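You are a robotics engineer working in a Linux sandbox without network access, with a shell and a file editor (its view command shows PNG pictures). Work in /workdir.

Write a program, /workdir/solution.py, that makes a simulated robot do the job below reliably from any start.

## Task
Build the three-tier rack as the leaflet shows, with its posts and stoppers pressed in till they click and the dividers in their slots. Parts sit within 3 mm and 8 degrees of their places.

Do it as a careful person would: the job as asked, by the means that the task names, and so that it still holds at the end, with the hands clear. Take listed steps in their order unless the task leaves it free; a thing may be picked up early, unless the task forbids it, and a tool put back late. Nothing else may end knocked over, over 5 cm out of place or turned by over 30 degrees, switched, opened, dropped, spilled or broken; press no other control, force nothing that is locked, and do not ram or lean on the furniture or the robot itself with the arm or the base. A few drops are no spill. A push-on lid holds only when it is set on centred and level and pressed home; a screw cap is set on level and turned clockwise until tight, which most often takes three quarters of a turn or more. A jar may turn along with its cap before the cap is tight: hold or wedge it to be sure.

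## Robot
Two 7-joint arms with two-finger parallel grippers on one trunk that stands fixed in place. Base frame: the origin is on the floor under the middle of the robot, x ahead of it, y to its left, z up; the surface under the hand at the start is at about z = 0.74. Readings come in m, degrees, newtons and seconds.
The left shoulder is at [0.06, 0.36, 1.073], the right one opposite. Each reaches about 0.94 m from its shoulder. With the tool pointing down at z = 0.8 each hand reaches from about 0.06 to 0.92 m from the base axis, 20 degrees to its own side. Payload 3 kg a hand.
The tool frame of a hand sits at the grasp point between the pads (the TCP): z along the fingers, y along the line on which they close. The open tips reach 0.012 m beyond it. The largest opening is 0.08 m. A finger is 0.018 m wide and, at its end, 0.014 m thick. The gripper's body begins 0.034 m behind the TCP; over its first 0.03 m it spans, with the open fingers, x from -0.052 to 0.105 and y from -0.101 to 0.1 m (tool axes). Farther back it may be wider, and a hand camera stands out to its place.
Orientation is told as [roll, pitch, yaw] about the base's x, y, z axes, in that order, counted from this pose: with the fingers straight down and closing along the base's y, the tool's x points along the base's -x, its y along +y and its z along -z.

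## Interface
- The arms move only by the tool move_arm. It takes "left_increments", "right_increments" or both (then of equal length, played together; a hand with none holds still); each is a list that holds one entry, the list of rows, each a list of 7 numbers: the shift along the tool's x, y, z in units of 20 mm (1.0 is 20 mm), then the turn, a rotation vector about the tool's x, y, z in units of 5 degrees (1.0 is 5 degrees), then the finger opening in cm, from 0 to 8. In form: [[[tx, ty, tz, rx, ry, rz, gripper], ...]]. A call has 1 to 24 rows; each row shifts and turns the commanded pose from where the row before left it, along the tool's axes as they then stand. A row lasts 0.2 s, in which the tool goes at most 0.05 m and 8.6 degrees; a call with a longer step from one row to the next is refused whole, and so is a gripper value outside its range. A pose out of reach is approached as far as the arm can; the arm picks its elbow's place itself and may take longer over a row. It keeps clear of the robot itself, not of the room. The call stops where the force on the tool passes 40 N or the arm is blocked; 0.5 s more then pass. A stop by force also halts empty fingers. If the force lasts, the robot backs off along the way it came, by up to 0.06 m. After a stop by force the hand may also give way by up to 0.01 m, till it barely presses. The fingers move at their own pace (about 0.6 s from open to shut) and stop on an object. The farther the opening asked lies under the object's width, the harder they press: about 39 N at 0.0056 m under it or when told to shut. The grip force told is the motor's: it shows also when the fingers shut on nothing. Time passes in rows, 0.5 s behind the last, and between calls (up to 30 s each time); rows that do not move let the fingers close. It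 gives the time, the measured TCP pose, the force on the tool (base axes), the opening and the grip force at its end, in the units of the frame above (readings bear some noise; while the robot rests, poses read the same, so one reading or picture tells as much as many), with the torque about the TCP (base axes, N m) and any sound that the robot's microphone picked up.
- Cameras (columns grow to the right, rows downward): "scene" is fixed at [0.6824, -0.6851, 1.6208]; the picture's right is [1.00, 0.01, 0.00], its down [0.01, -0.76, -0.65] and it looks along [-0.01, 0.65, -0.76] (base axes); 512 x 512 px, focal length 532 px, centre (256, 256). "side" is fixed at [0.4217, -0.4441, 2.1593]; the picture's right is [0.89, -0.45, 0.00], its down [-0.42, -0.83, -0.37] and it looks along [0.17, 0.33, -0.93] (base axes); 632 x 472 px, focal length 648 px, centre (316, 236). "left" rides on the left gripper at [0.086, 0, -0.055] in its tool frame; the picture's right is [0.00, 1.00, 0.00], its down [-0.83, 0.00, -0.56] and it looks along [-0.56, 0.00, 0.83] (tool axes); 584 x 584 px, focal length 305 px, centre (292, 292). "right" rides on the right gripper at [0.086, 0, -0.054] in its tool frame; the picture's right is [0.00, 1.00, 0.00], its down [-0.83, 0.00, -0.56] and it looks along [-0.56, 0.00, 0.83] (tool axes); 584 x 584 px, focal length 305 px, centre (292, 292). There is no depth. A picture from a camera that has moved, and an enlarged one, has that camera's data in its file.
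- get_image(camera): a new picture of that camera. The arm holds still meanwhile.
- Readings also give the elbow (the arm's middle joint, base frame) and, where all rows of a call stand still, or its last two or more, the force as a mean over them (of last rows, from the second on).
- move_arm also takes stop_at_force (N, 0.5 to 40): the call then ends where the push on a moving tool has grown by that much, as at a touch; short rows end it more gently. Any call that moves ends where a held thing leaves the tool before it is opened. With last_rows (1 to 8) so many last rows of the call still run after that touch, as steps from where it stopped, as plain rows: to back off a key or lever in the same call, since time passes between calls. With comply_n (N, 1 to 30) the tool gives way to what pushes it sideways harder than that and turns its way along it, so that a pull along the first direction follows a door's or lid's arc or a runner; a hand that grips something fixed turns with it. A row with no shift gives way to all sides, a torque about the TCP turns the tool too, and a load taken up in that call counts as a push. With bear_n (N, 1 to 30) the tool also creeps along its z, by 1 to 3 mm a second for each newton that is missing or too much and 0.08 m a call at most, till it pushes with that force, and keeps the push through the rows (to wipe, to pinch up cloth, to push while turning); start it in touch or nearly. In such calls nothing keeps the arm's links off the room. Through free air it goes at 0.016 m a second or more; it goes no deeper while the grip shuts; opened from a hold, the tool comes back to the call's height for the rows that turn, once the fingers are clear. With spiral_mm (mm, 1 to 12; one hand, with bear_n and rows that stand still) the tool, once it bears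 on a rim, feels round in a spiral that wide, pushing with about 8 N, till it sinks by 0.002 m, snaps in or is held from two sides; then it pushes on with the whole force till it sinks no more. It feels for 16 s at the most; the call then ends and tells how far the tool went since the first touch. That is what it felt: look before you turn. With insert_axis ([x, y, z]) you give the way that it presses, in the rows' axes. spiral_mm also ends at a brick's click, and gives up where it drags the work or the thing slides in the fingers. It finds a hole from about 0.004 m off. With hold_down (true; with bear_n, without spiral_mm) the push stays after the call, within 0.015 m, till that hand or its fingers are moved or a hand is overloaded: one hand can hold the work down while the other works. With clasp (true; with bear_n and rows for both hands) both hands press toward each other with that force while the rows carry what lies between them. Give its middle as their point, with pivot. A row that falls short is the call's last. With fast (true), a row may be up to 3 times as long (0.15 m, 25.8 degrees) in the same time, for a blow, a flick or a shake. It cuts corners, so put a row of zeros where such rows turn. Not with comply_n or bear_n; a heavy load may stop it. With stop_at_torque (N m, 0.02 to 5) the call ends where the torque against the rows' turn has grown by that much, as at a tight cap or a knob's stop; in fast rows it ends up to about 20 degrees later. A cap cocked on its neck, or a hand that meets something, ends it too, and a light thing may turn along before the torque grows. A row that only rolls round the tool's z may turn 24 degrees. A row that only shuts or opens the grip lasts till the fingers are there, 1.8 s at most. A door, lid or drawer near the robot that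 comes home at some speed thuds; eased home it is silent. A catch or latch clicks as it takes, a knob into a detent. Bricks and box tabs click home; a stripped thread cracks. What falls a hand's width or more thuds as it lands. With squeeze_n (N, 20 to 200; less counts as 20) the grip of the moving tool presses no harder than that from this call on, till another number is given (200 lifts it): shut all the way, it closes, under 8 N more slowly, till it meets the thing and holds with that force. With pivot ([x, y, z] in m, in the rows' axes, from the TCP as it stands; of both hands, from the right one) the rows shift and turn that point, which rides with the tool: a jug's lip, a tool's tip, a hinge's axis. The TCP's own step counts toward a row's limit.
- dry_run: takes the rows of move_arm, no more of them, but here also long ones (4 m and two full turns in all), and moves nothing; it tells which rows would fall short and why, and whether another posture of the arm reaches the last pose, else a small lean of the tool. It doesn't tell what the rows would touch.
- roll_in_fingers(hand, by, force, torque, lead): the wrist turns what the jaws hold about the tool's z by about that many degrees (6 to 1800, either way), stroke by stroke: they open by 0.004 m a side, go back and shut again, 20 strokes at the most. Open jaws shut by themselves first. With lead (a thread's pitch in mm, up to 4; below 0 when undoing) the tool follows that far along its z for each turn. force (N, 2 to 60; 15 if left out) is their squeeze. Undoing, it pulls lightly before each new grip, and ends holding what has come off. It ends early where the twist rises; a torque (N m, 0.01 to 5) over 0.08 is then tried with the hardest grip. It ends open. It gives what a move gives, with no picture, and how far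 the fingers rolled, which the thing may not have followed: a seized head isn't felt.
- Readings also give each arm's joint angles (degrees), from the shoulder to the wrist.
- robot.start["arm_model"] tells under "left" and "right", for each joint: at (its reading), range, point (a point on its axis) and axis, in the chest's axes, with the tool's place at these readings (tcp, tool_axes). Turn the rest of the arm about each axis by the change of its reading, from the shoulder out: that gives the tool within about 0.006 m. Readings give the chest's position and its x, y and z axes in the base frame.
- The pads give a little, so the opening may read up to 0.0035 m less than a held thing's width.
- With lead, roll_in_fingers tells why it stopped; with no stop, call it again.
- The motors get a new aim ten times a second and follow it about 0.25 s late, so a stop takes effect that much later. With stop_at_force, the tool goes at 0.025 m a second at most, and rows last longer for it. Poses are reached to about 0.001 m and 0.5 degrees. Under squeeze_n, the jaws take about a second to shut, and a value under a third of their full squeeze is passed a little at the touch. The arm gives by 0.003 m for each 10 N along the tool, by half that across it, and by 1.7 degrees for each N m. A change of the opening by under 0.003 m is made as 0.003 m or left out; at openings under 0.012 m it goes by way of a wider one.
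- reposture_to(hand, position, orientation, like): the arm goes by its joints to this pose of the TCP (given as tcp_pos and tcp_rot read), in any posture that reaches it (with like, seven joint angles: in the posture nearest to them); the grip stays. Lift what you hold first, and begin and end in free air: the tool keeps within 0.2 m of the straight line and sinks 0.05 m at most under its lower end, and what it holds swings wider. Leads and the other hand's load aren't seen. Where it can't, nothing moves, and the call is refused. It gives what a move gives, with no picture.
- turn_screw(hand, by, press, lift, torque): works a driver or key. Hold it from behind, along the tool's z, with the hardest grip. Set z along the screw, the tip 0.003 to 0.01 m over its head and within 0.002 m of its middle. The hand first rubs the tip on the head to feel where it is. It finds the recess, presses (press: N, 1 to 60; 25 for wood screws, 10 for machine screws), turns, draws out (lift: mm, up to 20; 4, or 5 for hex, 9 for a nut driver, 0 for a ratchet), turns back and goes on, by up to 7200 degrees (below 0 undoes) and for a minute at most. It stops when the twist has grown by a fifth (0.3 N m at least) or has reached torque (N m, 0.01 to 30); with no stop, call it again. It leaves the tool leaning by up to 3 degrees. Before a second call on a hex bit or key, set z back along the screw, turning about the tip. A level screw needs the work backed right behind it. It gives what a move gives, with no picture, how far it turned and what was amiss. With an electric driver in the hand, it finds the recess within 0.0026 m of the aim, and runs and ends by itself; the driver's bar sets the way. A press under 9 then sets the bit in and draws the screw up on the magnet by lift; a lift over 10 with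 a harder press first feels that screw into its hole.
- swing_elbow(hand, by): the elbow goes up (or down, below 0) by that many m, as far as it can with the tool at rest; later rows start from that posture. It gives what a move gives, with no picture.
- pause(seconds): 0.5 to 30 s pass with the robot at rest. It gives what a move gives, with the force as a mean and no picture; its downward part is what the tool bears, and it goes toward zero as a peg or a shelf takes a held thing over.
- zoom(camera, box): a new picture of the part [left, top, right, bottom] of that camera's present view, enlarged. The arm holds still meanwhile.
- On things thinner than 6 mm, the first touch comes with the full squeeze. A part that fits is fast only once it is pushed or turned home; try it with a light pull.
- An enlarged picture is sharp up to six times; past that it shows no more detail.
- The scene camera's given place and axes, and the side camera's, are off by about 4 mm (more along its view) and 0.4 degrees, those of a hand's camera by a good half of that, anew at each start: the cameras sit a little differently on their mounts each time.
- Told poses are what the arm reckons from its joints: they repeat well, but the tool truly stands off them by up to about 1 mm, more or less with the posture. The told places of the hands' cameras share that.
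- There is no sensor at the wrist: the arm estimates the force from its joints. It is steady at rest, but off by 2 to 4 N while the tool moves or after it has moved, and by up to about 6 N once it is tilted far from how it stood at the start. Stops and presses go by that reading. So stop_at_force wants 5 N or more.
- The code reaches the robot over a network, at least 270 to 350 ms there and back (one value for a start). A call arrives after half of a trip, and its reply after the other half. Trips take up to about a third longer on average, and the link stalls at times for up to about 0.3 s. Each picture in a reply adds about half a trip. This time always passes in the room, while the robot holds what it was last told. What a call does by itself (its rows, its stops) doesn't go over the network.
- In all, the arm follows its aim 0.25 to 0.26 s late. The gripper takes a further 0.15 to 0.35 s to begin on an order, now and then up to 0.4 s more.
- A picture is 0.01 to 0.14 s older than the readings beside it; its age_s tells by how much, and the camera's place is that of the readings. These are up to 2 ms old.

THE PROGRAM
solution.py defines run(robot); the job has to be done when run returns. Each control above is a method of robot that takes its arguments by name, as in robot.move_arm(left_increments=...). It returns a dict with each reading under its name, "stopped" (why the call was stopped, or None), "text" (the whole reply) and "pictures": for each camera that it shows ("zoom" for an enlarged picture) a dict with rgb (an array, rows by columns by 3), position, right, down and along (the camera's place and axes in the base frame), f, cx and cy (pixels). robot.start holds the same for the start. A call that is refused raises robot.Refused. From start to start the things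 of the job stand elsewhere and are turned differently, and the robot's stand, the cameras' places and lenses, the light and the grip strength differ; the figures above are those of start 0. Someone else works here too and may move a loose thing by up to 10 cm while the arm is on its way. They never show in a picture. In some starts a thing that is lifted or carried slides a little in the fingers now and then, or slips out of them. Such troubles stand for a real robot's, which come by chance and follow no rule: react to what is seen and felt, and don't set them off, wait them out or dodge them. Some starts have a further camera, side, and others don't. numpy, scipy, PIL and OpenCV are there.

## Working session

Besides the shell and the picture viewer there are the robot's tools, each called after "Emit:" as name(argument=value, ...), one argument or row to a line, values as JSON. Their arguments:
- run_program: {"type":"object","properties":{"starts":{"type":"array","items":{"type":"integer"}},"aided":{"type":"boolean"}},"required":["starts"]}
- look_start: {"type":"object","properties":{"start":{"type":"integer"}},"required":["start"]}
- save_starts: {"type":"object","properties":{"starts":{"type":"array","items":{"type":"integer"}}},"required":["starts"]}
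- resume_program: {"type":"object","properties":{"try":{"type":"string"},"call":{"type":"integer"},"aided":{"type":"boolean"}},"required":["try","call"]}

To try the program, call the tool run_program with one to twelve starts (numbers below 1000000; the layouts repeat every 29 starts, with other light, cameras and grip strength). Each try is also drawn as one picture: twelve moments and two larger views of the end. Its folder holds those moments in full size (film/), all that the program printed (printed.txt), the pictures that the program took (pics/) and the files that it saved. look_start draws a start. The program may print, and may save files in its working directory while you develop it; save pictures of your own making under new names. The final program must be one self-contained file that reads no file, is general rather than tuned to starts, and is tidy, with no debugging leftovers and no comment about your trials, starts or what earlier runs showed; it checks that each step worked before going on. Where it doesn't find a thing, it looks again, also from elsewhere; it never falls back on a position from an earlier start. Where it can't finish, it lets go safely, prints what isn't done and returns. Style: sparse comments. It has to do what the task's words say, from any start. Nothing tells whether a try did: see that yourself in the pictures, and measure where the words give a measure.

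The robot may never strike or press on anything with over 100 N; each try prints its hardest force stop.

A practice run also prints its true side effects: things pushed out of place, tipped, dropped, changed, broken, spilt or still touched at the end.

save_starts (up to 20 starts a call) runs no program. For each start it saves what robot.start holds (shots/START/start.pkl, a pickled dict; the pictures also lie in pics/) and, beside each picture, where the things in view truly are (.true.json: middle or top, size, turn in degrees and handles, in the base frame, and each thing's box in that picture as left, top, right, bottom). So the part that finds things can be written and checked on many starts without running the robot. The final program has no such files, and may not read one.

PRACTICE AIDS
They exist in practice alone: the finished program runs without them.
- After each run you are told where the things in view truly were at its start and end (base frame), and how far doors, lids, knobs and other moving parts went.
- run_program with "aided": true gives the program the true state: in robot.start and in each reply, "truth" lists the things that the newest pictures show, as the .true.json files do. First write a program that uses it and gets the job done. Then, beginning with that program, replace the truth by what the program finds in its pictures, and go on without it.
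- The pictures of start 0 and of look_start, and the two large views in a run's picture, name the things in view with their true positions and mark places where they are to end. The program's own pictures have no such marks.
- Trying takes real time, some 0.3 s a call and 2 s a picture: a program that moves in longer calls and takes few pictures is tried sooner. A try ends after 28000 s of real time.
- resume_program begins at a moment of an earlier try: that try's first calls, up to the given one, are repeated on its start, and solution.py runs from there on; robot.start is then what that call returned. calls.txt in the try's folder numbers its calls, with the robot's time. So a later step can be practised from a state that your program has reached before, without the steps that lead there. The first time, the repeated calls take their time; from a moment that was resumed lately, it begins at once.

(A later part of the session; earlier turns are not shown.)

```bash
cd /workdir && wc -l src/* && sed -n 380,900p src/60_job.py
```

```text
   163 src/10_geometry.py
    68 src/15_dev.py
   274 src/20_vision.py
   416 src/30_bench.py
   323 src/40_arm.py
   293 src/50_planning.py
   812 src/60_job.py
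  2349 total
                raise Trouble('the other hand missed the divider')
        finally:
            free = giver if taker.held or taker.dropped else taker
            free.line(backed(free.stance, 0.16))
            self.park(free)
        return taker

    def place(self, arm, goals, tier):
        """Fits the held part to its seat on a tier of the rack."""
        thing = arm.held
        first, goal = self.aim(arm, goals)
        seat, depth = inverse(tier.pose) @ goal, DEPTH[thing.kind]

        def stance(height, offset=(0, 0)):
            return stance_of(tier.pose @ seat @ pose((*offset, height)) @ inverse(arm.hold), first[3])

        def height():
            return thing.pose[2, 3] - (tier.pose @ seat)[2, 3]

        self.travel(arm, stance(depth + LIFT))
        point = goal[:3, 3] + UP * (depth + LIFT)
        watched = self.watch(arm, point)
        for offset in PECKS:
            for _ in range(0 if offset.any() else 3):
                if arm.miss(stance(depth + LIFT)) > 5 * MM:
                    arm.settle(stance(depth + LIFT))
                self.inspect(arm, tier, point, watched)
                if arm.miss(stance(depth + LIFT)) < 5 * MM:
                    break
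            arm.settle(stance(depth + 0.005, offset))
            arm.line(stance(-0.005, offset), 0.0025, stop_at_force=7)
            note(f'   down to {height() * 1000:.1f} mm, aside', mm(thing.pose[:2, 3] - (tier.pose @ seat)[:2, 3]))  #D
            if arm.clicked or height() < 3.5 * MM:
                break
            arm.lift(depth + 0.007 - height(), 0.008)
        else:
            raise Trouble(f'the {thing} does not go into its place')
        if thing.kind in RADIUS:
            arm.press()
            note(f'   pressed to {height() * 1000:.1f} mm, clicked', arm.clicked)  #D
            if not arm.clicked:
                raise Trouble(f'the {thing} does not click')
        self.leave(arm, tier, tier.pose @ seat)
        if thing.kind not in RADIUS:
            shots = [arm.shot()] + ([arm.other.shot(point, 0.3)] if watched else [])
            if not self.seated(shots, thing) and not self.seated(self.look_round(*thing.middle[:2]), thing):
                self.lose(thing)
                raise Trouble(f'the {thing} does not sit in its place')

    @staticmethod
    def leave(arm, tier, seat):
        thing = arm.held
        arm.ease()
        arm.release(arm.clearance)
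        thing.pose, thing.tray = seat, tier
        arm.lift(0.045, 0.012)

    def press_in(self, thing, tier, seat):
        """Presses home a part that has fallen into its socket, where it may have clicked already."""
        plan = self.choose([thing], grips, None)
        if plan is None:
            raise Trouble(f'the {thing} in the socket is out of reach')
        self.grasp(plan)
        plan.arm.press()
        note(f'   pressed in to {(thing.pose[2, 3] - seat[2, 3]) * 1000:.1f} mm, clicked', plan.arm.clicked)  #D
        if not plan.arm.clicked and thing.pose[2, 3] - seat[2, 3] > 3.5 * MM:
            raise Trouble(f'the {thing} does not click')
        self.leave(plan.arm, tier, seat)

    def seated(self, shots, thing):
        """Whether the pictures show a part on its seat."""
        tier, seat, middle = thing.tray, thing.pose, thing.middle
        groups = [Loose([thing], seat, spread(3, 3)), Loose([tier], tier.pose, spread(0, 0))]
        drifts = {shot: spread(3, 0.3) for shot in shots}
        seen, share = fit(shots, self.bench.scene, groups, (9, 5, 3, 2), drifts, faint=True)[thing]
        note('   seated', thing, seen, round(share, 2), twist(inverse(seat) @ thing.pose))  #D
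        note_picture(f'done_{thing.kind}', shots, [thing, tier], self.bench.scene, True)  #D
        shift, turn = np.linalg.norm(thing.middle - middle), Rotation.from_matrix(thing.pose[:3, :3] @ seat[:3, :3].T)
        thing.pose = seat
        return seen > 10 and share > 0.4 and shift < 2.6 * MM and turn.magnitude() < 2.7 * DEG


class Job(Worker):
    """Decides what goes where and when."""

    site = None

    def effort(self, frame):
        """How hard the sockets of a base standing here are to reach, infinite unless all are over the board."""
        sockets = apply(frame, [seat[:3, 3] for seat in PEGS])[:, :2]
        if lean(frame) > 2 or frame[2, 3] > BOARD + 4 * MM or any(self.bench.ground(x, y) != BOARD for x, y in sockets):
            return np.inf
        reach = np.min([np.linalg.norm(sockets - arm.shoulder[:2], axis=1) for arm in self.arms], axis=0)
        return ((np.maximum(reach - 0.76, 0) / 0.08) ** 2).sum()

    def covered(self, frame, size=(0.135, 0.105)):
        return [stopper for stopper in self.bench.loose('stopper')
                if (np.abs(apply(inverse(frame), stopper.middle)[:2]) < size).all()]

    def toil(self, stopper, room=None):
        """How hard a stopper is to take."""
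        plan = self.choose([stopper], seizes, None, room)
        return plan.cost if plan else np.inf

    def places(self, room, xs, ys, yaws):
        """Those of these places on the board where the base has room, each with its effort."""
        for x, y, yaw in itertools.product(xs, ys, yaws):
            frame = self.bench.kit.pose @ flat(x, y, 0, yaw)
            outline = apply(frame, CLOUDS['tray']) * (1, 1, 0) + UP * BOARD
            if room.sunk(room.snug, outline) < MM and np.isfinite(self.effort(frame)):
                yield self.effort(frame) + (room.sunk(room.wide, outline) > 0.02), frame

    def choose_site(self):
        """Where the rack is within reach and clear of the stoppers that cannot be taken yet."""
        bench = self.bench
        base, stoppers = bench.tray(TRAYS[0]), bench.loose('stopper')
        room = Room(bench, [thing for thing in bench.things if thing not in bench.stack(base) + stoppers])
        stuck = {stopper: 2 if np.isfinite(self.toil(stopper, self.room(base))) else 8
                 for stopper in stoppers if np.isinf(self.toil(stopper))}
        sites = [(effort + 1.5 + 0.7 * len(self.covered(frame)), frame)
                 for effort, frame in self.places(room, (0.1125, 0.125, 0.14, 0.16), np.arange(-8, 9, 2) / 100, [90])]
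        best = np.inf, base.pose
        for cost, frame in sorted(sites + [(self.effort(base.pose), base.pose)], key=lambda site: site[0]):
            if cost < best[0]:
                cost += 3 * abs(apply(inverse(bench.kit.pose), frame[:3, 3])[1])
                cost += sum(worth for stopper, worth in stuck.items()
                            if np.isinf(self.toil(stopper, self.finished(frame, [stopper]))))
                best = min(best, (cost, frame), key=lambda site: site[0])
        note('site', round(self.effort(base.pose), 2), list(stuck.values()), round(best[0], 2), best[1][:2, 3])  #D
        return best[1]

    def finished(self, site, parts):
        """The room as it will be when only these parts are left to fit."""
        top = site @ flat(0, 0, 2 * TIER)
        rack = [Thing('tray', '', top)] + [Thing('divider', '', top @ seat) for seat in SEATS['divider']]
        return Room(self.bench, rack + parts)

    def spots(self, thing, later):
        """The roomiest level places where a small part may lie from now on."""
        top, kit = np.maximum(self.room(thing).top, later.top), self.bench.kit.pose
        size = 0.02 if thing.kind == 'stopper' else 0.04
        even = (cv2.dilate(top, disc(size + 0.008)) - top < MM) & (top - cv2.erode(top, disc(0.7 * size)) < MM)
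        even &= (top < np.minimum(self.bench.heights([]), HOLDER) + MM) & (cv2.erode(self.bench.bare, disc(0.014)) > 0)
        grid = np.array(list(itertools.product(np.arange(-0.06, 0.23, 0.005), np.arange(-0.35, 0.355, 0.005), [0])))
        holes = POST_HOLES + STOPPER_HOLES + [(x + cm / 100, y) for x, y in DIVIDER_HOLES for cm in range(-6, 7)]
        solid = np.linalg.norm(grid[:, None, :2] - np.array(holes), axis=2).min(1) > 0.021
        spots = apply(kit, grid[solid])
        spots[:, 2] = top[cell_of(spots)]
        spots = spots[even[cell_of(spots)]]
        around = sum(cv2.blur(top, (size, size)) for size in (41, 161))[cell_of(spots)] - 1.5 * spots[:, 2]
        behind, before = [], []
        for spot in spots[np.argsort(around + 0.1 * spots[:, 0])]:
            chosen = before if self.bench.in_front(spot) else behind
            if all(np.linalg.norm(spot - other) > 0.06 for other in chosen):
                chosen.append(spot)
        return [spot + UP * (RADIUS.get(thing.kind, 0) + MM) for spot in behind[:8] + before[:10]]

    def relay(self, things, sockets, later, below=np.inf):
        """Lays one of these round parts where it goes better to one of the sockets, if that can be done."""
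        kind, goals, easiest = things[0].kind, [], self.choose(things, seizes, None)
        if easiest is None:
            return False
        manners, slant = [(0, 90, 0), (4 * MM, 90, 3)], lean(easiest.thing.pose)
        if slant > 140:
            # A stopper that stands on its head is only tipped so far that it falls on its side.
            manners.append((4 * MM, 112, 5))
        elif kind == 'stopper' and slant > 60:
            manners += [(1.5 * MM, tipped, 1) for tipped in (73, 81, 100, 110) if abs(tipped - slant) < 8]
        for spot, bearing in itertools.product(self.spots(easiest.thing, later), range(-20, 340, 90)):
            ghost = [lying(kind, spot, bearing)]
            onward = self.choose(ghost, grips, sockets, later, later)
            cost = min(onward.cost, 7) if onward else 8 if self.choose(ghost, seizes, None, later) else np.inf
            if cost < below:
                cost = 2 * cost + 5 * abs(spot[1] - easiest.thing.middle[1]) + 3 * self.bench.in_front(spot)
                goals += [(lying(kind, spot + rise * UP, bearing + turn, tipped).pose, cost + extra + abs(turn) / 60)
                          for rise, tipped, extra in manners for turn in (-30, 0, 30)]
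        plan = goals and (self.choose([easiest.thing], seizes, goals) or self.choose(things, seizes, goals))
        note('relay', kind, len(goals), sorted(round(float(c) / 2, 1) for _, c in goals[1::3])[:8], plan and round(plan.cost, 1))  #D
        if plan:
            self.lay(self.pick(plan), goals)
        return bool(plan)

    def work_free(self, thing):
        """Drags a part that no grip fits one stroke toward where there is more room, if that can be done."""
        room, shell = self.room(thing), CLOUDS[thing.kind]
        core = apply(thing.pose, shell - np.clip(shell - shell.mean(0), -0.003, 0.003))
        around = cv2.blur(room.top, (101, 101)) + cv2.blur(room.wide, (15, 15))
        inside = cv2.erode(self.bench.bare, disc(0.04))
        moves = []
        for bearing in range(0, 360, 15):
            shifts = np.arange(31)[:, None] * 0.005 * flat(0, 0, 0, bearing)[:3, 0]
            under = room.top[cell_of(core + shifts[:, None])]
            caught = (under > core[:, 2] + 2 * MM).sum(1)
            for k in (4, 6, 9, 14, 22, 30):
                ghost = Thing(thing.kind, thing.colour, pose(shifts[k]) @ thing.pose)
                if caught[:k + 1].max() == caught[0] and inside[cell_of(ghost.middle)]:
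                    gain = around[cell_of(thing.middle)] - around[cell_of(ghost.middle)]
                    toil = self.toil(ghost, room) + 3 * (np.ptp(under[k]) > 3 * MM)
                    moves.append((min(toil, 10) + k / 30 - 60 * gain, shifts[k]))
        note('work free', thing, len(moves), [(round(float(c), 1), mm(s)[:2]) for c, s in sorted(moves, key=lambda m: m[0])[:8]])  #D
        for cost, shift in sorted(moves, key=lambda move: move[0])[:30]:
            if thing.kind in RADIUS:
                # A round part soon rolls out from under the fingers.
                shift = shift * 0.024 / max(np.linalg.norm(np.cross(shift, thing.pose[:3, 2])), 0.024)
            ways = [(*dragged(arm, thing, shift, room), arm) for arm in self.arms]
            _, press, arm = min(ways, key=lambda way: way[0])
            if press is not None and cost < 9:
                note('   drag', arm.side, st(press), mm(shift))  #D
                self.drag(arm, thing, press, shift)
                return True
        return False

    def unslot(self, thing):
        """Takes out a divider if it is what keeps the fingers from a part that fell into its tray."""
        bench = self.bench
        holes = [goal for hole in bench.free_holes('divider') for goal in alike('divider', hole)]
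        for divider in [part for part in bench.things if part.kind == 'divider' and part.tray and holes]:
            plan = np.isfinite(self.toil(thing, self.room(divider))) and self.choose([divider], grips, holes)
            if plan:
                divider.tray = None
                self.lay(self.pick(plan), holes)
                return True
        return False

    def fallen(self, kind):
        """The parts of a kind that lie on their side, or only those that lie in the rack if there are any."""
        things = [thing for thing in self.bench.loose(kind) if not thing.upright and kind != 'tray']
        return [thing for thing in things if not self.bench.from_rack(thing)] or things

    def clear_stoppers(self):
        """Moves the stoppers that lie on an edge or that the rack would box in. Gives those that cannot be moved."""
        stoppers, stuck = sorted(self.bench.loose('stopper'), key=self.bench.margin), []
        sockets = [goal for seat in PEGS for goal in alike('stopper', self.site @ flat(0, 0, 2 * TIER) @ seat)]
        boxed = [part for part in self.fallen('divider') + self.fallen('post') if np.isinf(self.toil(part))]
        for stopper in stoppers:
            later = self.toil(stopper, self.finished(self.site, stoppers))
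            needed = (np.isinf(later) or self.bench.margin(stopper) < 7 * MM
                      or self.off_site() and stopper in self.covered(self.site)
                      or any(np.linalg.norm(part.middle - stopper.middle) < 0.1 for part in boxed)
                      or any(stopper in self.covered(tray.pose, (0.09, 0.06)) for tray in self.bench.loose('tray')))
            if needed or later > 2.5 and not stopper.laid and self.toil(stopper) < later - 1:
                others = [other for other in stoppers if other is not stopper]
                if not self.relay([stopper], sockets, self.finished(self.site, others)) and needed:
                    stuck.append(stopper)
        return stuck

    def off_site(self):
        shift = inverse(self.site) @ self.bench.tray(TRAYS[0]).pose
        return np.linalg.norm(shift[:3, 3]) > 0.008 or abs(wrap(heading(shift[:3, 0]), 180)) > 4

    def move_base(self, goals):
        plan = self.choose([self.bench.tray(TRAYS[0])], grips, goals) if goals else None
        if plan:
            self.lay(self.pick(plan), goals)
        return plan is not None

    def make_way(self, stopper):
        """Sets the base aside if it is what keeps the hands from a stopper."""
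        bench = self.bench
        base, goals = bench.tray(TRAYS[0]), []
        if np.isfinite(self.toil(stopper)) or np.isinf(self.toil(stopper, self.room(base))):
            return False
        grid = np.arange(0.1, 0.21, 0.0125), np.arange(-12, 13, 2) / 100, (0, 45, 90, 135)
        places = [(2 + effort / 10, frame) for effort, frame in self.places(self.room(base), *grid)]
        places += [(0, self.site)] * (not self.covered(self.site))
        others = [thing for thing in bench.things if thing not in bench.stack(base)]
        for cost, frame in places:
            cost += self.toil(stopper, Room(bench, others + [Thing('tray', '', frame)]))
            goals += alike('tray', frame, cost) if np.isfinite(cost) else []
        note('make way', len(places), len(goals))  #D
        return self.move_base(goals)

    def set_base(self):
        self.site = self.choose_site()
        for _ in range(5):
            stuck = self.clear_stoppers()
            if not any(np.isfinite(self.toil(stopper)) or self.make_way(stopper) for stopper in stuck):
                break
        if self.off_site() and not self.covered(self.site):
            self.move_base(alike('tray', self.site))

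    def open_seats(self, kind, tier):
        """The poses of the seats that are still empty, the farthest first."""
        seats = [tier.pose @ seat for seat in SEATS[kind]]
        filled = [part.pose[:3, 3] for part in self.bench.load(tier)]
        seats = [seat for seat in seats if all(np.linalg.norm(place - seat[:3, 3]) > 0.01 for place in filled)]
        return sorted(seats, key=lambda seat: -np.linalg.norm(seat[:3, 3] - self.left.shoulder))

    def fetch(self, kind, tier, goals):
        """Takes up a part in such a way that it can go to one of the goals."""
        for _ in range(8):
            fallen = self.fallen(kind)
            if self.choose(fallen, seizes, None):
                break
            if not any(map(self.work_free, fallen)) and not any(map(self.unslot, fallen)):
                break
        things = self.bench.loose(kind)
        if kind == 'tray':
            things = [thing for thing in things if TRAYS.index(thing.colour) == TRAYS.index(tier.colour) + 1]
        if not things:
            raise Trouble(f'a {kind} has gone out of sight')
        fallen = [thing for thing in self.fallen(kind) if kind != 'stopper' or not self.bench.from_rack(thing)]
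        plan = self.choose(fallen, seizes, None) if kind == 'divider' else None
        if plan:
            return self.pick(plan)
        # The dividers next to the rack go first, as it will soon stand in their way.
        nearest = [min(things, key=self.bench.from_rack)] * (kind == 'divider')
        for group in (fallen, nearest, things):
            group = [thing for thing in group if thing.upright or kind != 'divider']
            for _ in range(4 * bool(group)):
                plan = self.choose(group, grips, goals)
                loose = [thing for thing in group if kind in RADIUS and not (plan and thing.upright)]
                if plan and (plan.cost < 4.5 or plan.thing.upright) or not loose:
                    break
                later = self.room(loose[0] if len(loose) == 1 else None)
                if not self.relay(loose, goals, later, plan.cost - 1 if plan else np.inf):
                    break
            else:
                plan = self.choose(group, grips, goals)
            if plan:
                return self.pick(plan)
        any(map(self.work_free, self.fallen(kind)))
        raise Trouble(f'no {kind} can be brought to its place')

    def fill(self, kind, colour):
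        """Fits one more part of a kind to the tier of this colour."""
        bench = self.bench
        self.hunt('tray')
        if not bench.loose(kind):
            self.hunt(kind)
        base, tier = bench.tray(TRAYS[0]), bench.tray(colour)
        arm = next((arm for arm in self.arms if arm.held), None)
        if not arm or arm.held is base or arm.held.kind != kind:
            if arm:
                self.put_back(arm)
            for thing, seat in itertools.product(bench.loose(kind), self.open_seats(kind, tier)):
                if kind in RADIUS and (np.abs(thing.pose - seat)[:3, 3] < (4 * MM, 4 * MM, PEG)).all():
                    return self.press_in(thing, tier, seat)
            if not bench.load(base):
                self.set_base()
            self.site, arm = base.pose, None
            if kind != 'stopper':
                self.clear_stoppers()
        seats = self.open_seats(kind, tier)
        note('STEP', kind, colour, seats[0][:3, 3])  #D
        order = {'post': 10, 'divider': 2}.get(kind, 0)
        goals = [goal for k, seat in enumerate(seats) for goal in alike(kind, seat, order * k)]
        arm = arm or self.fetch(kind, tier, goals)
        if kind == 'divider' and arm.width > 0.02:
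            arm = self.pass_over(arm, goals)
        if kind == 'stopper' and bench.in_front(arm.held.middle):
            self.draw_in(arm)
        return self.place(arm, goals, tier)

    def put_back(self, arm):
        """Sets the held part down where it came from, in its holder, or else on a free spot."""
        thing = arm.held
        goals = [(arm.origin, 0.0)]
        goals += [goal for hole in self.bench.free_holes(thing.kind) for goal in alike(thing.kind, hole, 2)]
        lowest = thing.middle[2] - apply(thing.pose, CLOUDS[thing.kind])[:, 2].min() - RADIUS.get(thing.kind, 0)
        goals += [(pose(spot + UP * lowest - thing.middle) @ thing.pose, 20) for spot in self.spots(thing, self.room())]
        self.lay(arm, goals)

    def recover(self, afresh):
        """Lifts the hands clear and finds what was dropped. Afresh, it also empties them and checks the table."""
        for arm in self.arms:
            if not arm.held and arm.opening < 0.01:
                arm.release(min(max(arm.clearance, arm.width + 0.012), 0.08))
            room = self.room()
            depth = room.sunk(room.wide, apply(arm.tool, hand_cloud(arm.opening, arm.held, arm.hold))) + LIFT
            if depth > 0:
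                arm.follow(paced([arm.stance, raised(arm.stance, min(depth, 0.04))], 0.01))
        for arm in self.arms:
            thing, arm.dropped = arm.dropped, None
            if thing:
                self.lose(thing)
            if arm.held and afresh:
                self.put_back(arm)
        if afresh and self.bench.kit:
            self.review()

    def persist(self, step, *arguments):
        for attempt in range(9):
            try:
                if attempt:
                    self.recover(attempt % 3 == 0)
                return step(*arguments)
            except (Trouble, ValueError) as trouble:
                reason = trouble
                print(f'Trying again, as {trouble}.')
                note('TROUBLE', trouble, '' if isinstance(trouble, Trouble) else __import__('traceback').format_exc())  #D
                dump(f'trouble{self.left.time:04.0f}', self)  #D
        raise GiveUp(reason)

    def unfinished(self):
        return [(kind, colour) for kind, colour in STEPS
                if self.bench.tray(colour) is None or self.open_seats(kind, self.bench.tray(colour))]

    def build(self):
        self.persist(self.survey)
        for _ in range(40):
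            if not self.unfinished():
                return
            dump(f'job{self.left.time:04.0f}', self)  #D
            self.persist(self.fill, *self.unfinished()[0])
        raise GiveUp('the parts do not stay in place')

    def withdraw(self):
        """Sets down whatever is still held, and takes the hands away."""
        for arm, attempt in itertools.product(self.arms, range(3)):
            try:
                if arm.held and attempt < 2:
                    self.put_back(arm)
                elif arm.held:
                    arm.lower(arm.stance[2] - TABLE, 7, 0.005)
                if arm.opening < 0.01:
                    arm.release(min(arm.width + 0.012, 0.08))
                self.park(arm)
            except Trouble as trouble:
                print(f'While clearing up, {trouble}.')


def run(robot):
    #F job = Job(robot)
    job = resumed(robot) or Job(robot)  #D
    try:
        job.build()
        print('The rack is built.')
    except GiveUp as reason:
        missing = ', '.join(f'a {kind} on the {colour} tray' for kind, colour in job.unfinished())
        print(f'The rack is not finished, as {reason}. Still missing: {missing}.')
        note('GIVEUP', reason)  #D
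    job.withdraw()
```

```bash
cd /workdir && cat t_plan.py && cat src/50_planning.py
```

```text
# planning only: teleports things
import sys,time,pickle,os
from dev import *
os.makedirs(f'/tmp/w{os.getpid()}',exist_ok=True); os.chdir(f'/tmp/w{os.getpid()}')
G=src(); G['dump']=lambda *a:None; globals().update(G)
class Rb:
    def __init__(s,n): s.start=pickle.load(open(f'/workdir/shots/{n}/start.pkl','rb'))
B=pickle.load(open('/workdir/benches.pkl','rb'))
class J(Job):
    def pick(s,p):
        a=p.arm; s.m=(f'[{s.bench.margin(p.thing)*1000:.0f},{abs(wrap(p.pick[3]-heading(p.thing.pose[:3,2]),180)):.0f},{(p.pick[2]-p.thing.middle[2])*1000:.0f}]' if p.thing.kind=='stopper' and p.ways is seizes else ''); a.stance=p.pick; a.tool=frames(p.pick)[0]; s.p=p
        t=p.thing
        if t.kind in RADIUS and (t.upright or abs(wrap(p.pick[3]-heading(t.pose[:3,2]),180))<50): t.pose=squared(t,p.pick[3])
        a.origin=t.pose; a.take(t,p.opening); a.width=0.004; return a
    def lay(s,a,goals): s.put(a,goals,None)
    def place(s,a,goals,tier): s.put(a,goals,tier)
    def put(s,a,goals,tier):
        p=s.p; stn,goal=s.aim(a,goals); a.held=None
        if p.thing.kind=='stopper' or not tier or p.cost>(8 if p.thing.kind=='post' else 3.5): s.out.append(f"{p.thing.kind[0]}{'' if tier else '*'}{p.arm.side[0].upper()}{p.cost:.1f}({p.pick[5]:.0f},{stn[5]:.0f}){s.m}{'' if tier or not s.m else '>'+str(np.rint(apply(inverse(s.bench.kit.pose)@goal,UP*.0225)*1000).astype(int).tolist()).replace(' ','')}")
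        else: s.out.append('.')
        s.bench.move(p.thing,goal); p.thing.tray=tier
    def survey(s): pass
    def drag(s,a,t,press,shift): s.out.append('DRAG'); s.bench.move(t,pose(shift)@t.pose)
    def travel(s,*a): pass
    def search(s,*a): pass
    def recover(s,*a): raise GiveUp('trouble')
def make(n):
    seed,n=n,n%29
    j=J(Rb(n)); b=j.bench; j.out=[]
    if n in B:
        th,kit,leaf,b.bare=B[n]; b.things=[Thing(*t) for t in th]; b.find_kit()
    else:
        b.things=true_things(G,n); b.find_kit(); leaf=b.kit.pose@flat(.345,0,-.009)
        loc=(FLOOR-b.kit.pose[:2,3])@b.kit.pose[:2,:2]; b.bare=(loc[...,0]>-.08)&(abs(loc[...,1])<.42)
        for t in truth(n):
            if 'stopper' in t['name'] and t['tilt']>45: b.things.append(lying('stopper',np.array(t['centre']),t['yaw']))
        for h in STOPPER_HOLES[:b.missing('stopper')]: b.things.append(Thing('stopper','white',b.kit.pose@flat(*h,HOLDER-PEG-BOARD)))
    if seed>=29:
        r=np.random.default_rng(seed); pool=[inverse(k)@t[2] for th,k,_,_ in B.values() for t in th if t[0]=='stopper']
        b.things=[t for t in b.things if t.kind!='stopper']
        b.leaflet=Thing('tray','white',leaf); b.leaflet.solids=[LEAFLET]
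        while b.missing('stopper'):
            t=Thing('stopper','white',b.kit.pose@pool[r.integers(len(pool))]); top=cv2.dilate(b.heights(b.things),disc(.004))
            if not t.upright:
                m=t.middle+r.normal(0,.006,3); m[2]=b.ground(*m[:2])+.0112; t=lying('stopper',m,r.uniform(0,360))
                if (top[cell_of(apply(t.pose,CLOUDS['stopper']))]>m[2]-.010).any() or min(np.linalg.norm(m-a.shoulder) for a in j.arms)>.935: continue
            if all(np.linalg.norm(o.middle-t.middle)>.04 for o in b.loose('stopper')): b.things.append(t)
    b.leaflet=Thing('tray','white',leaf); b.leaflet.solids=[LEAFLET]
    return j
if __name__=='__main__' or True:
  for n in map(int,sys.argv[1:]) if sys.argv[1:] else range(29):
    j=make(n); t0=time.time()
    try: j.build()
    except GiveUp as e: j.out.append('FAIL')
    print(n,f'{time.time()-t0:.0f}s',*j.out,flush=True)


BODY = np.vstack([solid.cloud(0.01) for solid in PALM + WRIST[:2]] + [solid.cloud(0.014) for solid in WRIST[2:]])
FINGERS = np.array([solid.cloud(0.003) for solid in fingers(0.0)])
CLOUDS = {kind: np.vstack([solid.cloud(0.012 if kind == 'tray' else 0.006) for solid in solids])
          for kind, solids in SHAPES.items()}
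PITCHES = (0, -12, 12, -22, 22, -30, 30, -38, 38, -45, 45)
SLACK = 5 * MM
LIFT = 0.02
LIKENESS = np.array([20, 20, 20, 0.05, 0, 0.05])


def finger_cloud(opening, stride=1):
    shift = np.multiply.outer(opening, [[0, 0.5, 0]])
    return np.concatenate([FINGERS[0, ::stride] - shift, FINGERS[1, ::stride] + shift], -2)


def hand_cloud(opening, held=None, hold=None):
    return np.vstack([BODY, finger_cloud(opening, 5)] + ([apply(hold, CLOUDS[held.kind])] if held else []))


def carried(stances, cloud):
    tools = frames(stances)
    return cloud @ tools[:, :3, :3].transpose(0, 2, 1) + tools[:, None, :3, 3]


class Room:
    """The heights of everything on the table, grown by several margins. The hand comes and goes from above."""

    def __init__(self, bench, things):
        self.top = bench.heights(things)
        unknown = np.abs(FLOOR[..., 1] - bench.kit.pose[1, 3]) > 0.43 if bench.kit else True
        self.tight = cv2.dilate(self.top, disc(0.002))
        # A fingertip may brush a loose stopper, which gives way.
        fixed = bench.heights([thing for thing in things if thing not in bench.loose('stopper')])
        self.firm = np.maximum(cv2.dilate(fixed, disc(0.002)), cv2.erode(self.top, disc(0.002)))
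        self.snug = cv2.dilate(self.top, disc(0.006))
        self.wide = cv2.dilate(np.maximum(self.top, np.float32(TABLE + 0.1) * unknown), disc(0.018))
        # A lost tray may lie on top of anything.
        self.wide += 0.08 * bool(bench.kit and bench.missing('tray'))
        self.broad = cv2.dilate(self.top, np.ones((61, 61), np.uint8))
        self.known = {}

    @staticmethod
    def sunk(level, points):
        return (level[cell_of(points)] - points[..., 2]).max(-1)

    def sift(self, arm, stances, openings, costs, slack):
        """The numbers of the stances that pass a quick test for room, the cheapest first."""
        order = np.argsort(costs)[:np.isfinite(costs).sum()]
        for batch in np.split(order, range(60, len(order), 300)) if len(order) else ():
            tips = carried(stances[batch], finger_cloud(openings[batch], 13))
            depth = np.maximum(self.sunk(self.firm, tips), self.sunk(self.snug, carried(stances[batch], BODY[::9])))
            yield from batch[(depth < slack) & (self.sunk(self.broad, arm.forearm(stances[batch])) < -0.07)]

    def crowding(self, stance, opening):
        """How far the hand has to be raised from a stance so as not to touch, and how cramped it then is."""
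        key = (opening, *np.rint(stance * (1e4, 1e4, 1e4, 5, 5, 5)))
            tips, body = carried(stance, finger_cloud(opening))[0], carried(stance, BODY)[0]
            rise = max(self.sunk(self.firm, tips) + 0.8 * MM, self.sunk(self.snug, body) + 3 * MM, 0)
            self.known[key] = rise, (300 * rise + 2 * (self.sunk(self.tight, tips) > rise)
                                     + 0.4 * ramp(self.sunk(self.snug, tips) - rise, 0, 0.006)
                                     + 0.8 * ramp(self.sunk(self.wide, body) - rise, -0.012, 0.02))

    def in_sight(self, camera, point):
        line = point + unit(camera - point) * np.arange(0.03, np.linalg.norm(camera - point), 0.005)[:, None]
        return self.sunk(self.tight, line) < 0

    def route(self, arm, start, goal, cloud, level=False):
        """The corners of a path that goes up, across within reach, and down."""
        path = paced([start, goal], 0.01, 3)
        if len(path) <= 3:
            return [path]
        along = np.linspace(0, 1, len(path))
        if not level:
            path[:, 5] *= 1 - ramp(abs(goal[3] - start[3]), 40, 120) * np.minimum(1.3 * np.sin(np.pi * along), 1)
        low, free = path[:, 2].copy(), ramp(np.minimum(along, 1 - along) * len(path), 0, 4)
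        gaps = np.abs(along[:, None] - along) * len(path)
        for _ in range(4):
            stretch, roll, bend, *_ = arm.posture(path)
            # A straight wrist could flip over, so the hand points more nearly down there.
            straight = np.maximum(ramp(bend, 16, 8), ramp(roll, 100, 130)) * (not level)
            path[:, 5] *= 1 - 0.5 * np.max(straight - 0.12 * gaps, axis=1) * free
            excess = np.max(np.maximum(stretch - 0.695, 0) - 0.004 * gaps, axis=1) * free
            path[:, :2] -= 1.1 * excess[:, None] * unit(path[:, :2] - arm.shoulder[:2])
            need = path[:, 2] + np.maximum(self.sunk(self.wide, carried(path, cloud)) + LIFT,
                                           self.sunk(self.broad, arm.forearm(path)) + 0.08)
            need = np.maximum(np.max(need - 0.012 * np.maximum(gaps - 2, 0), axis=1), low)
            path[:, 2] = np.minimum(np.maximum.accumulate(need), np.maximum.accumulate(need[::-1])[::-1])
        return [np.array([start, path[0]]), path, np.array([path[-1], goal])]


def sweep(legs, step):
    """Rows' stances along the legs of a route, which keep its corners."""
    pieces = [paced(leg, step)[1:] for leg in legs if np.abs(leg[-1] - leg[0]).max() > 1e-5]
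    return np.vstack([legs[0][:1], *pieces, legs[-1][-1:]])


def backed(stance, distance):
    """A stance drawn back along the fingers."""
    return stance - np.pad(distance * frames(stance)[0, :3, 2], (0, 3))


def pinches(frame, points, opening, pitches=PITCHES):
    """Grips that close along a frame's y at these points of it (mm, with a cost), either way round."""
    for (*point, cost), turn, pitch in itertools.product(points, (0, 180), pitches):
        yield stance_of(frame @ frames([*np.multiply(point, MM), turn, 0, pitch])[0], 0.0), opening, cost


def overhang(pitch):
    """How far the fingers reach below the grasp point."""
    return 0.012 * np.cos(pitch * DEG) + 0.009 * abs(np.sin(pitch * DEG))


def fan(thing, points, yaws, opening):
    """Grips on a round part at these points and yaws at every pitch, with the fingertips above its underside."""
    for ((x, y, z), cost), yaw, pitch in itertools.product(points, yaws, PITCHES):
        rise = 0 if thing.upright else max(overhang(pitch) + 1.6 * MM - RADIUS[thing.kind], 0)
        yield np.array([x, y, z + rise, yaw, 0, pitch]), opening, cost


def grips(thing):
    """Ways to take hold of a thing that leave it as it lies: the stance, the opening and a cost."""
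    if thing.kind == 'tray':
        for turn, wall, cost in ((0, 61.5, 0), (180, 61.5, 0), (90, 91.5, 0.4), (270, 91.5, 0.4)):
            for opening in (0.022,) if lean(thing.pose) < 5 else (0.03, 0.04, 0.05):
                point = (0, wall, 30, cost + 20 * (opening - 0.022))
                yield from pinches(thing.pose @ flat(0, 0, 0, turn), [point], opening)
    elif thing.kind == 'divider':
        yield from pinches(thing.pose, [(x, 0, 32, abs(x) / 40) for x in range(-30, 31, 15)], 0.02)
    else:
        heights = {('post', True): ((69, 0), (74, 0.3)), ('post', False): ((62, 0), (50, 0.3), (72, 0.4), (40, 1)),
                   ('stopper', True): ((28, 0), (31, 0.5)),
                   ('stopper', False): ((24, 0), (27, 0.15), (29, 0.4), (31, 0.8))}[thing.kind, thing.upright]
        bearing = heading(thing.pose[:3, 2])
        yield from fan(thing, [(apply(thing.pose, UP * height * MM), cost) for height, cost in heights],
                       range(0, 360, 15) if thing.upright else (bearing, bearing + 180), 2 * RADIUS[thing.kind] + 0.014)


def seizes(thing):
    """Grips on a part that only have to get it off its place. A stopper may turn between the pads."""
    if thing.upright or thing.kind == 'tray':
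        yield from grips(thing)
    elif thing.kind == 'divider':
        face = thing.pose @ pose(0.02 * UP, spin([-np.sign(thing.pose[2, 1]) * 90 * DEG, 0, 0]))
        for (opening, cost), pitch in itertools.product(((0.05, 0), (0.046, 1)), PITCHES[:7]):
            points = [(side * x, 0, overhang(pitch) / MM - 2, cost + abs(x - 40) / 20 + abs(pitch) / 12)
                      for side in (-1, 1) for x in (30, 40, 50)]
            yield from pinches(face, points, opening, [pitch])
    else:
        middle, bearing = thing.middle, heading(thing.pose[:3, 2])
        offsets = (-0.005, 0, 0.005) if thing.kind == 'stopper' else np.arange(-0.04, 0.041, 0.01)
        for turn in range(0, 360, 15 if thing.kind == 'stopper' else 180):
            frame = flat(*middle, bearing + turn)
            slope = (frame[:3, 0] @ thing.pose[:3, 2]) * thing.pose[2, 2]
            across = apply(inverse(frame) @ thing.pose, CLOUDS[thing.kind])[:, 1]
            awkward = np.interp(abs(wrap(turn, 180)), (0, 15, 30, 45, 60, 75, 90), (0, 0.9, 2.2, 5, 5.5, 3.5, 0.5))
            awkward *= 1 + 3 * max(thing.pose[2, 2], 0)
            for play, cost in ((0.011, awkward), (0.005, awkward + 0.5)):
                points = [(apply(frame, (x, (across.min() + across.max()) / 2, slope * x)),
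                           cost + 0.6 * abs(x) / offsets[-1]) for x in offsets]
                yield from fan(thing, points, [bearing + turn], np.ptp(across) + play)


def presses(thing):
    """Ways to rest the shut fingers on a part that lies: the stances and their costs."""
    cloud, long = apply(thing.pose, CLOUDS[thing.kind]), thing.pose[:3, 0 if thing.kind == 'divider' else 2]
    turns = np.array([(0, 0, 0, yaw, 0, pitch) for yaw in range(0, 360, 15) for pitch in PITCHES], float)
    edges = np.column_stack([-0.009 * np.sign(turns[:, 5]), np.tile((0, 0.012), (len(turns), 1))])
    turns[:, :3] = -(frames(turns)[:, :3, :3] @ edges[..., None])[..., 0]
    stances, costs = [], []
    alongs = (0, -0.006, 0.006) if thing.kind == 'stopper' else (0, -0.02, 0.02, -0.035, 0.035)
    for along, aside in itertools.product(alongs, (0, -0.004, 0.004)):
        point = thing.middle + along * long + aside * unit(np.cross(UP, long))
        point[2] = cloud[np.linalg.norm(cloud[:, :2] - point[:2], axis=1) < 0.01, 2].max()
        stances.append(turns + np.pad(point, (0, 3)))
        costs.append(np.full(len(turns), 30 * abs(along) + 200 * abs(aside)))
    return np.vstack(stances), np.concatenate(costs)


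def dragged(arm, thing, shift, room):
    """The cost and the stance of the best press with which an arm can drag a part this far."""
    stances, costs = presses(thing)
    stances, shift = arm.unwound(stances), np.pad(shift, (0, 3))
    costs = costs + np.maximum(arm.strain(stances, 0.05), arm.strain(stances + shift, 0.05))
    best = np.inf, None
    for k in room.sift(arm, stances, np.zeros(len(costs)), costs, MM):
        if costs[k] >= best[0]:
            break
        path = paced([stances[k], stances[k] + shift], 0.015)
        rise, cost = np.max([room.crowding(stance, 0.0) for stance in path], axis=0)
        if rise < MM and costs[k] + cost < best[0] and room.sunk(room.broad, arm.forearm(path)).max() < -0.07:
            best = costs[k] + cost, stances[k]
    return best


def squared(thing, yaw):
    """The pose that a round part takes when the pads turn it square to them."""
    if thing.upright:
        return thing.pose @ flat(0, 0, 0, yaw - heading(thing.pose[:3, 0]))
    bearing = heading(-thing.pose[:3, 2])
    return lying(thing.kind, thing.middle, bearing + wrap(yaw - bearing, 180), lean(thing.pose)).pose


def alike(kind, goal, cost=0.0):
    """Goals that look the same as this one."""
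    return [(goal @ flat(0, 0, 0, turn), cost) for turn in (range(0, 360, 15) if kind in RADIUS else (0, 180))]


def setting(arm, hold, opening, goals, room, yaw, limit=np.inf, slack=0.0):
    """The cost, stance and goal of the best way to set down what is held like this."""
    targets, costs = (np.array(values) for values in zip(*goals))
    stances = arm.unwound(stance_of(targets @ inverse(hold), 0.0))
    costs = costs + arm.strain(stances, 0.06) + np.abs(stances[:, 3] - yaw) / 300
    best = limit, None, None
    for k in room.sift(arm, stances, np.full(len(goals), opening), np.where(costs < limit, costs, np.inf), slack):
        if costs[k] >= best[0]:
            break
        rise, cost = room.crowding(stances[k], opening)
        if rise <= slack and costs[k] + cost + 1000 * rise < best[0]:
            best = costs[k] + cost + 1000 * rise, stances[k], targets[k]
    return best


@dataclass
class Plan:
    cost: float
    arm: Arm
    thing: Thing
    ways: object
    pick: np.ndarray
    opening: float
    goals: list


def planned(arm, thing, ways, goals, before, after, near=None, limit=np.inf, extra=0.0):
    """The best of these ways for an arm to take a thing in one room, and to set it at one of the goals in another."""
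    picks, openings, costs = (np.array(values) for values in zip(*ways(thing)))
    picks = arm.unwound(picks)
    costs = costs + extra + arm.strain(picks, 0.1 if thing.kind == 'post' else 0.05)
    if near is not None:
        costs = costs + np.minimum(np.abs(picks - near) @ LIKENESS, 1.5)
    for failed in thing.failed:
        costs = costs + 3 * ramp(np.abs(picks - failed) @ LIKENESS, 2, 0)
    best, least = None, min(cost for _, cost in goals) if goals else 0
    for k in before.sift(arm, picks, openings, costs, SLACK):
        if costs[k] + least >= limit:
            break
        rise, cost = before.crowding(picks[k], openings[k])
        pick, cost = raised(picks[k], rise), costs[k] + cost if rise < SLACK else np.inf
        if cost + least >= limit:
            continue
        if goals:
            turns = thing.kind in RADIUS and abs(frames(pick)[0, :3, 1] @ thing.pose[:3, 2]) < 0.77
            hold = inverse(frames(pick)[0]) @ (squared(thing, pick[3]) if turns else thing.pose)
            rest, place, _ = setting(arm, hold, openings[k], goals, after, pick[3], limit - cost)
            cost = np.inf if place is None else cost + rest
        if cost < limit:
            best, limit = Plan(cost, arm, thing, ways, pick, openings[k], goals), cost
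    return best


def handover(giver, goals, room):
    """How a divider held by its edges can pass to the other hand: both stances, and its pose in that hand."""
    taker, body = giver.other, PALM + WRIST + fingers(0.056)
    reach = np.vstack([hand_cloud(0.02) - UP * back for back in (0, 0.02, 0.05)])
    holds = []
    for hold in (giver.hold, giver.hold @ pose(0.04 * UP, DOWN)):
        for stance, opening, cost in grips(Thing('divider', 'yellow', np.eye(4))):
            grip = frames(stance)[0]
            points = apply(hold @ grip, reach)
            gap = min((points @ solid.planes[:, :3].T + solid.planes[:, 3]).max(1).min() for solid in body)
            if gap > 5 * MM:
                cost += setting(taker, inverse(grip), opening, goals, room, 0.0)[0] + 2 * ramp(gap, 0.015, 0.005)
                holds.append((hold @ grip, inverse(grip), cost))
    best, limit = None, np.inf
    for x, z, yaw, roll in itertools.product((0.5, 0.58), (1.0, 1.15) * bool(holds), range(0, 360, 30), (-45, 45)):
        mine = giver.unwound(np.array([x, 0, z, yaw, roll, 0.0]))
        tools = frames(mine)[0] @ np.array([entry[0] for entry in holds])
        stances = taker.unwound(stance_of(tools, 0.0))
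        costs = giver.strain(mine) + taker.strain(stances) + [entry[2] for entry in holds] + 2 * z
        costs[tools[:, 2, 2] > -0.4] = np.inf
        k = np.argmin(costs)
        if costs[k] < limit:
            hands = [apply(tool, hand_cloud(0.06)) for tool in (frames(mine)[0], tools[k])]
            apart = np.linalg.norm(giver.forearm(mine)[0][:, None] - taker.forearm(stances[k])[0], axis=2).min()
            if (apart > 0.22 and giver.sign * (hands[0][:, 1].mean() - hands[1][:, 1].mean()) > 0.05
                    and room.sunk(room.wide, np.vstack(hands)) < -2 * LIFT):
                best, limit = (mine, stances[k], holds[k][1]), costs[k]
    note('   handover', len(holds), round(float(limit), 2), best and (st(best[0]), st(best[1]), twist(best[2])))  #D
    return best
```

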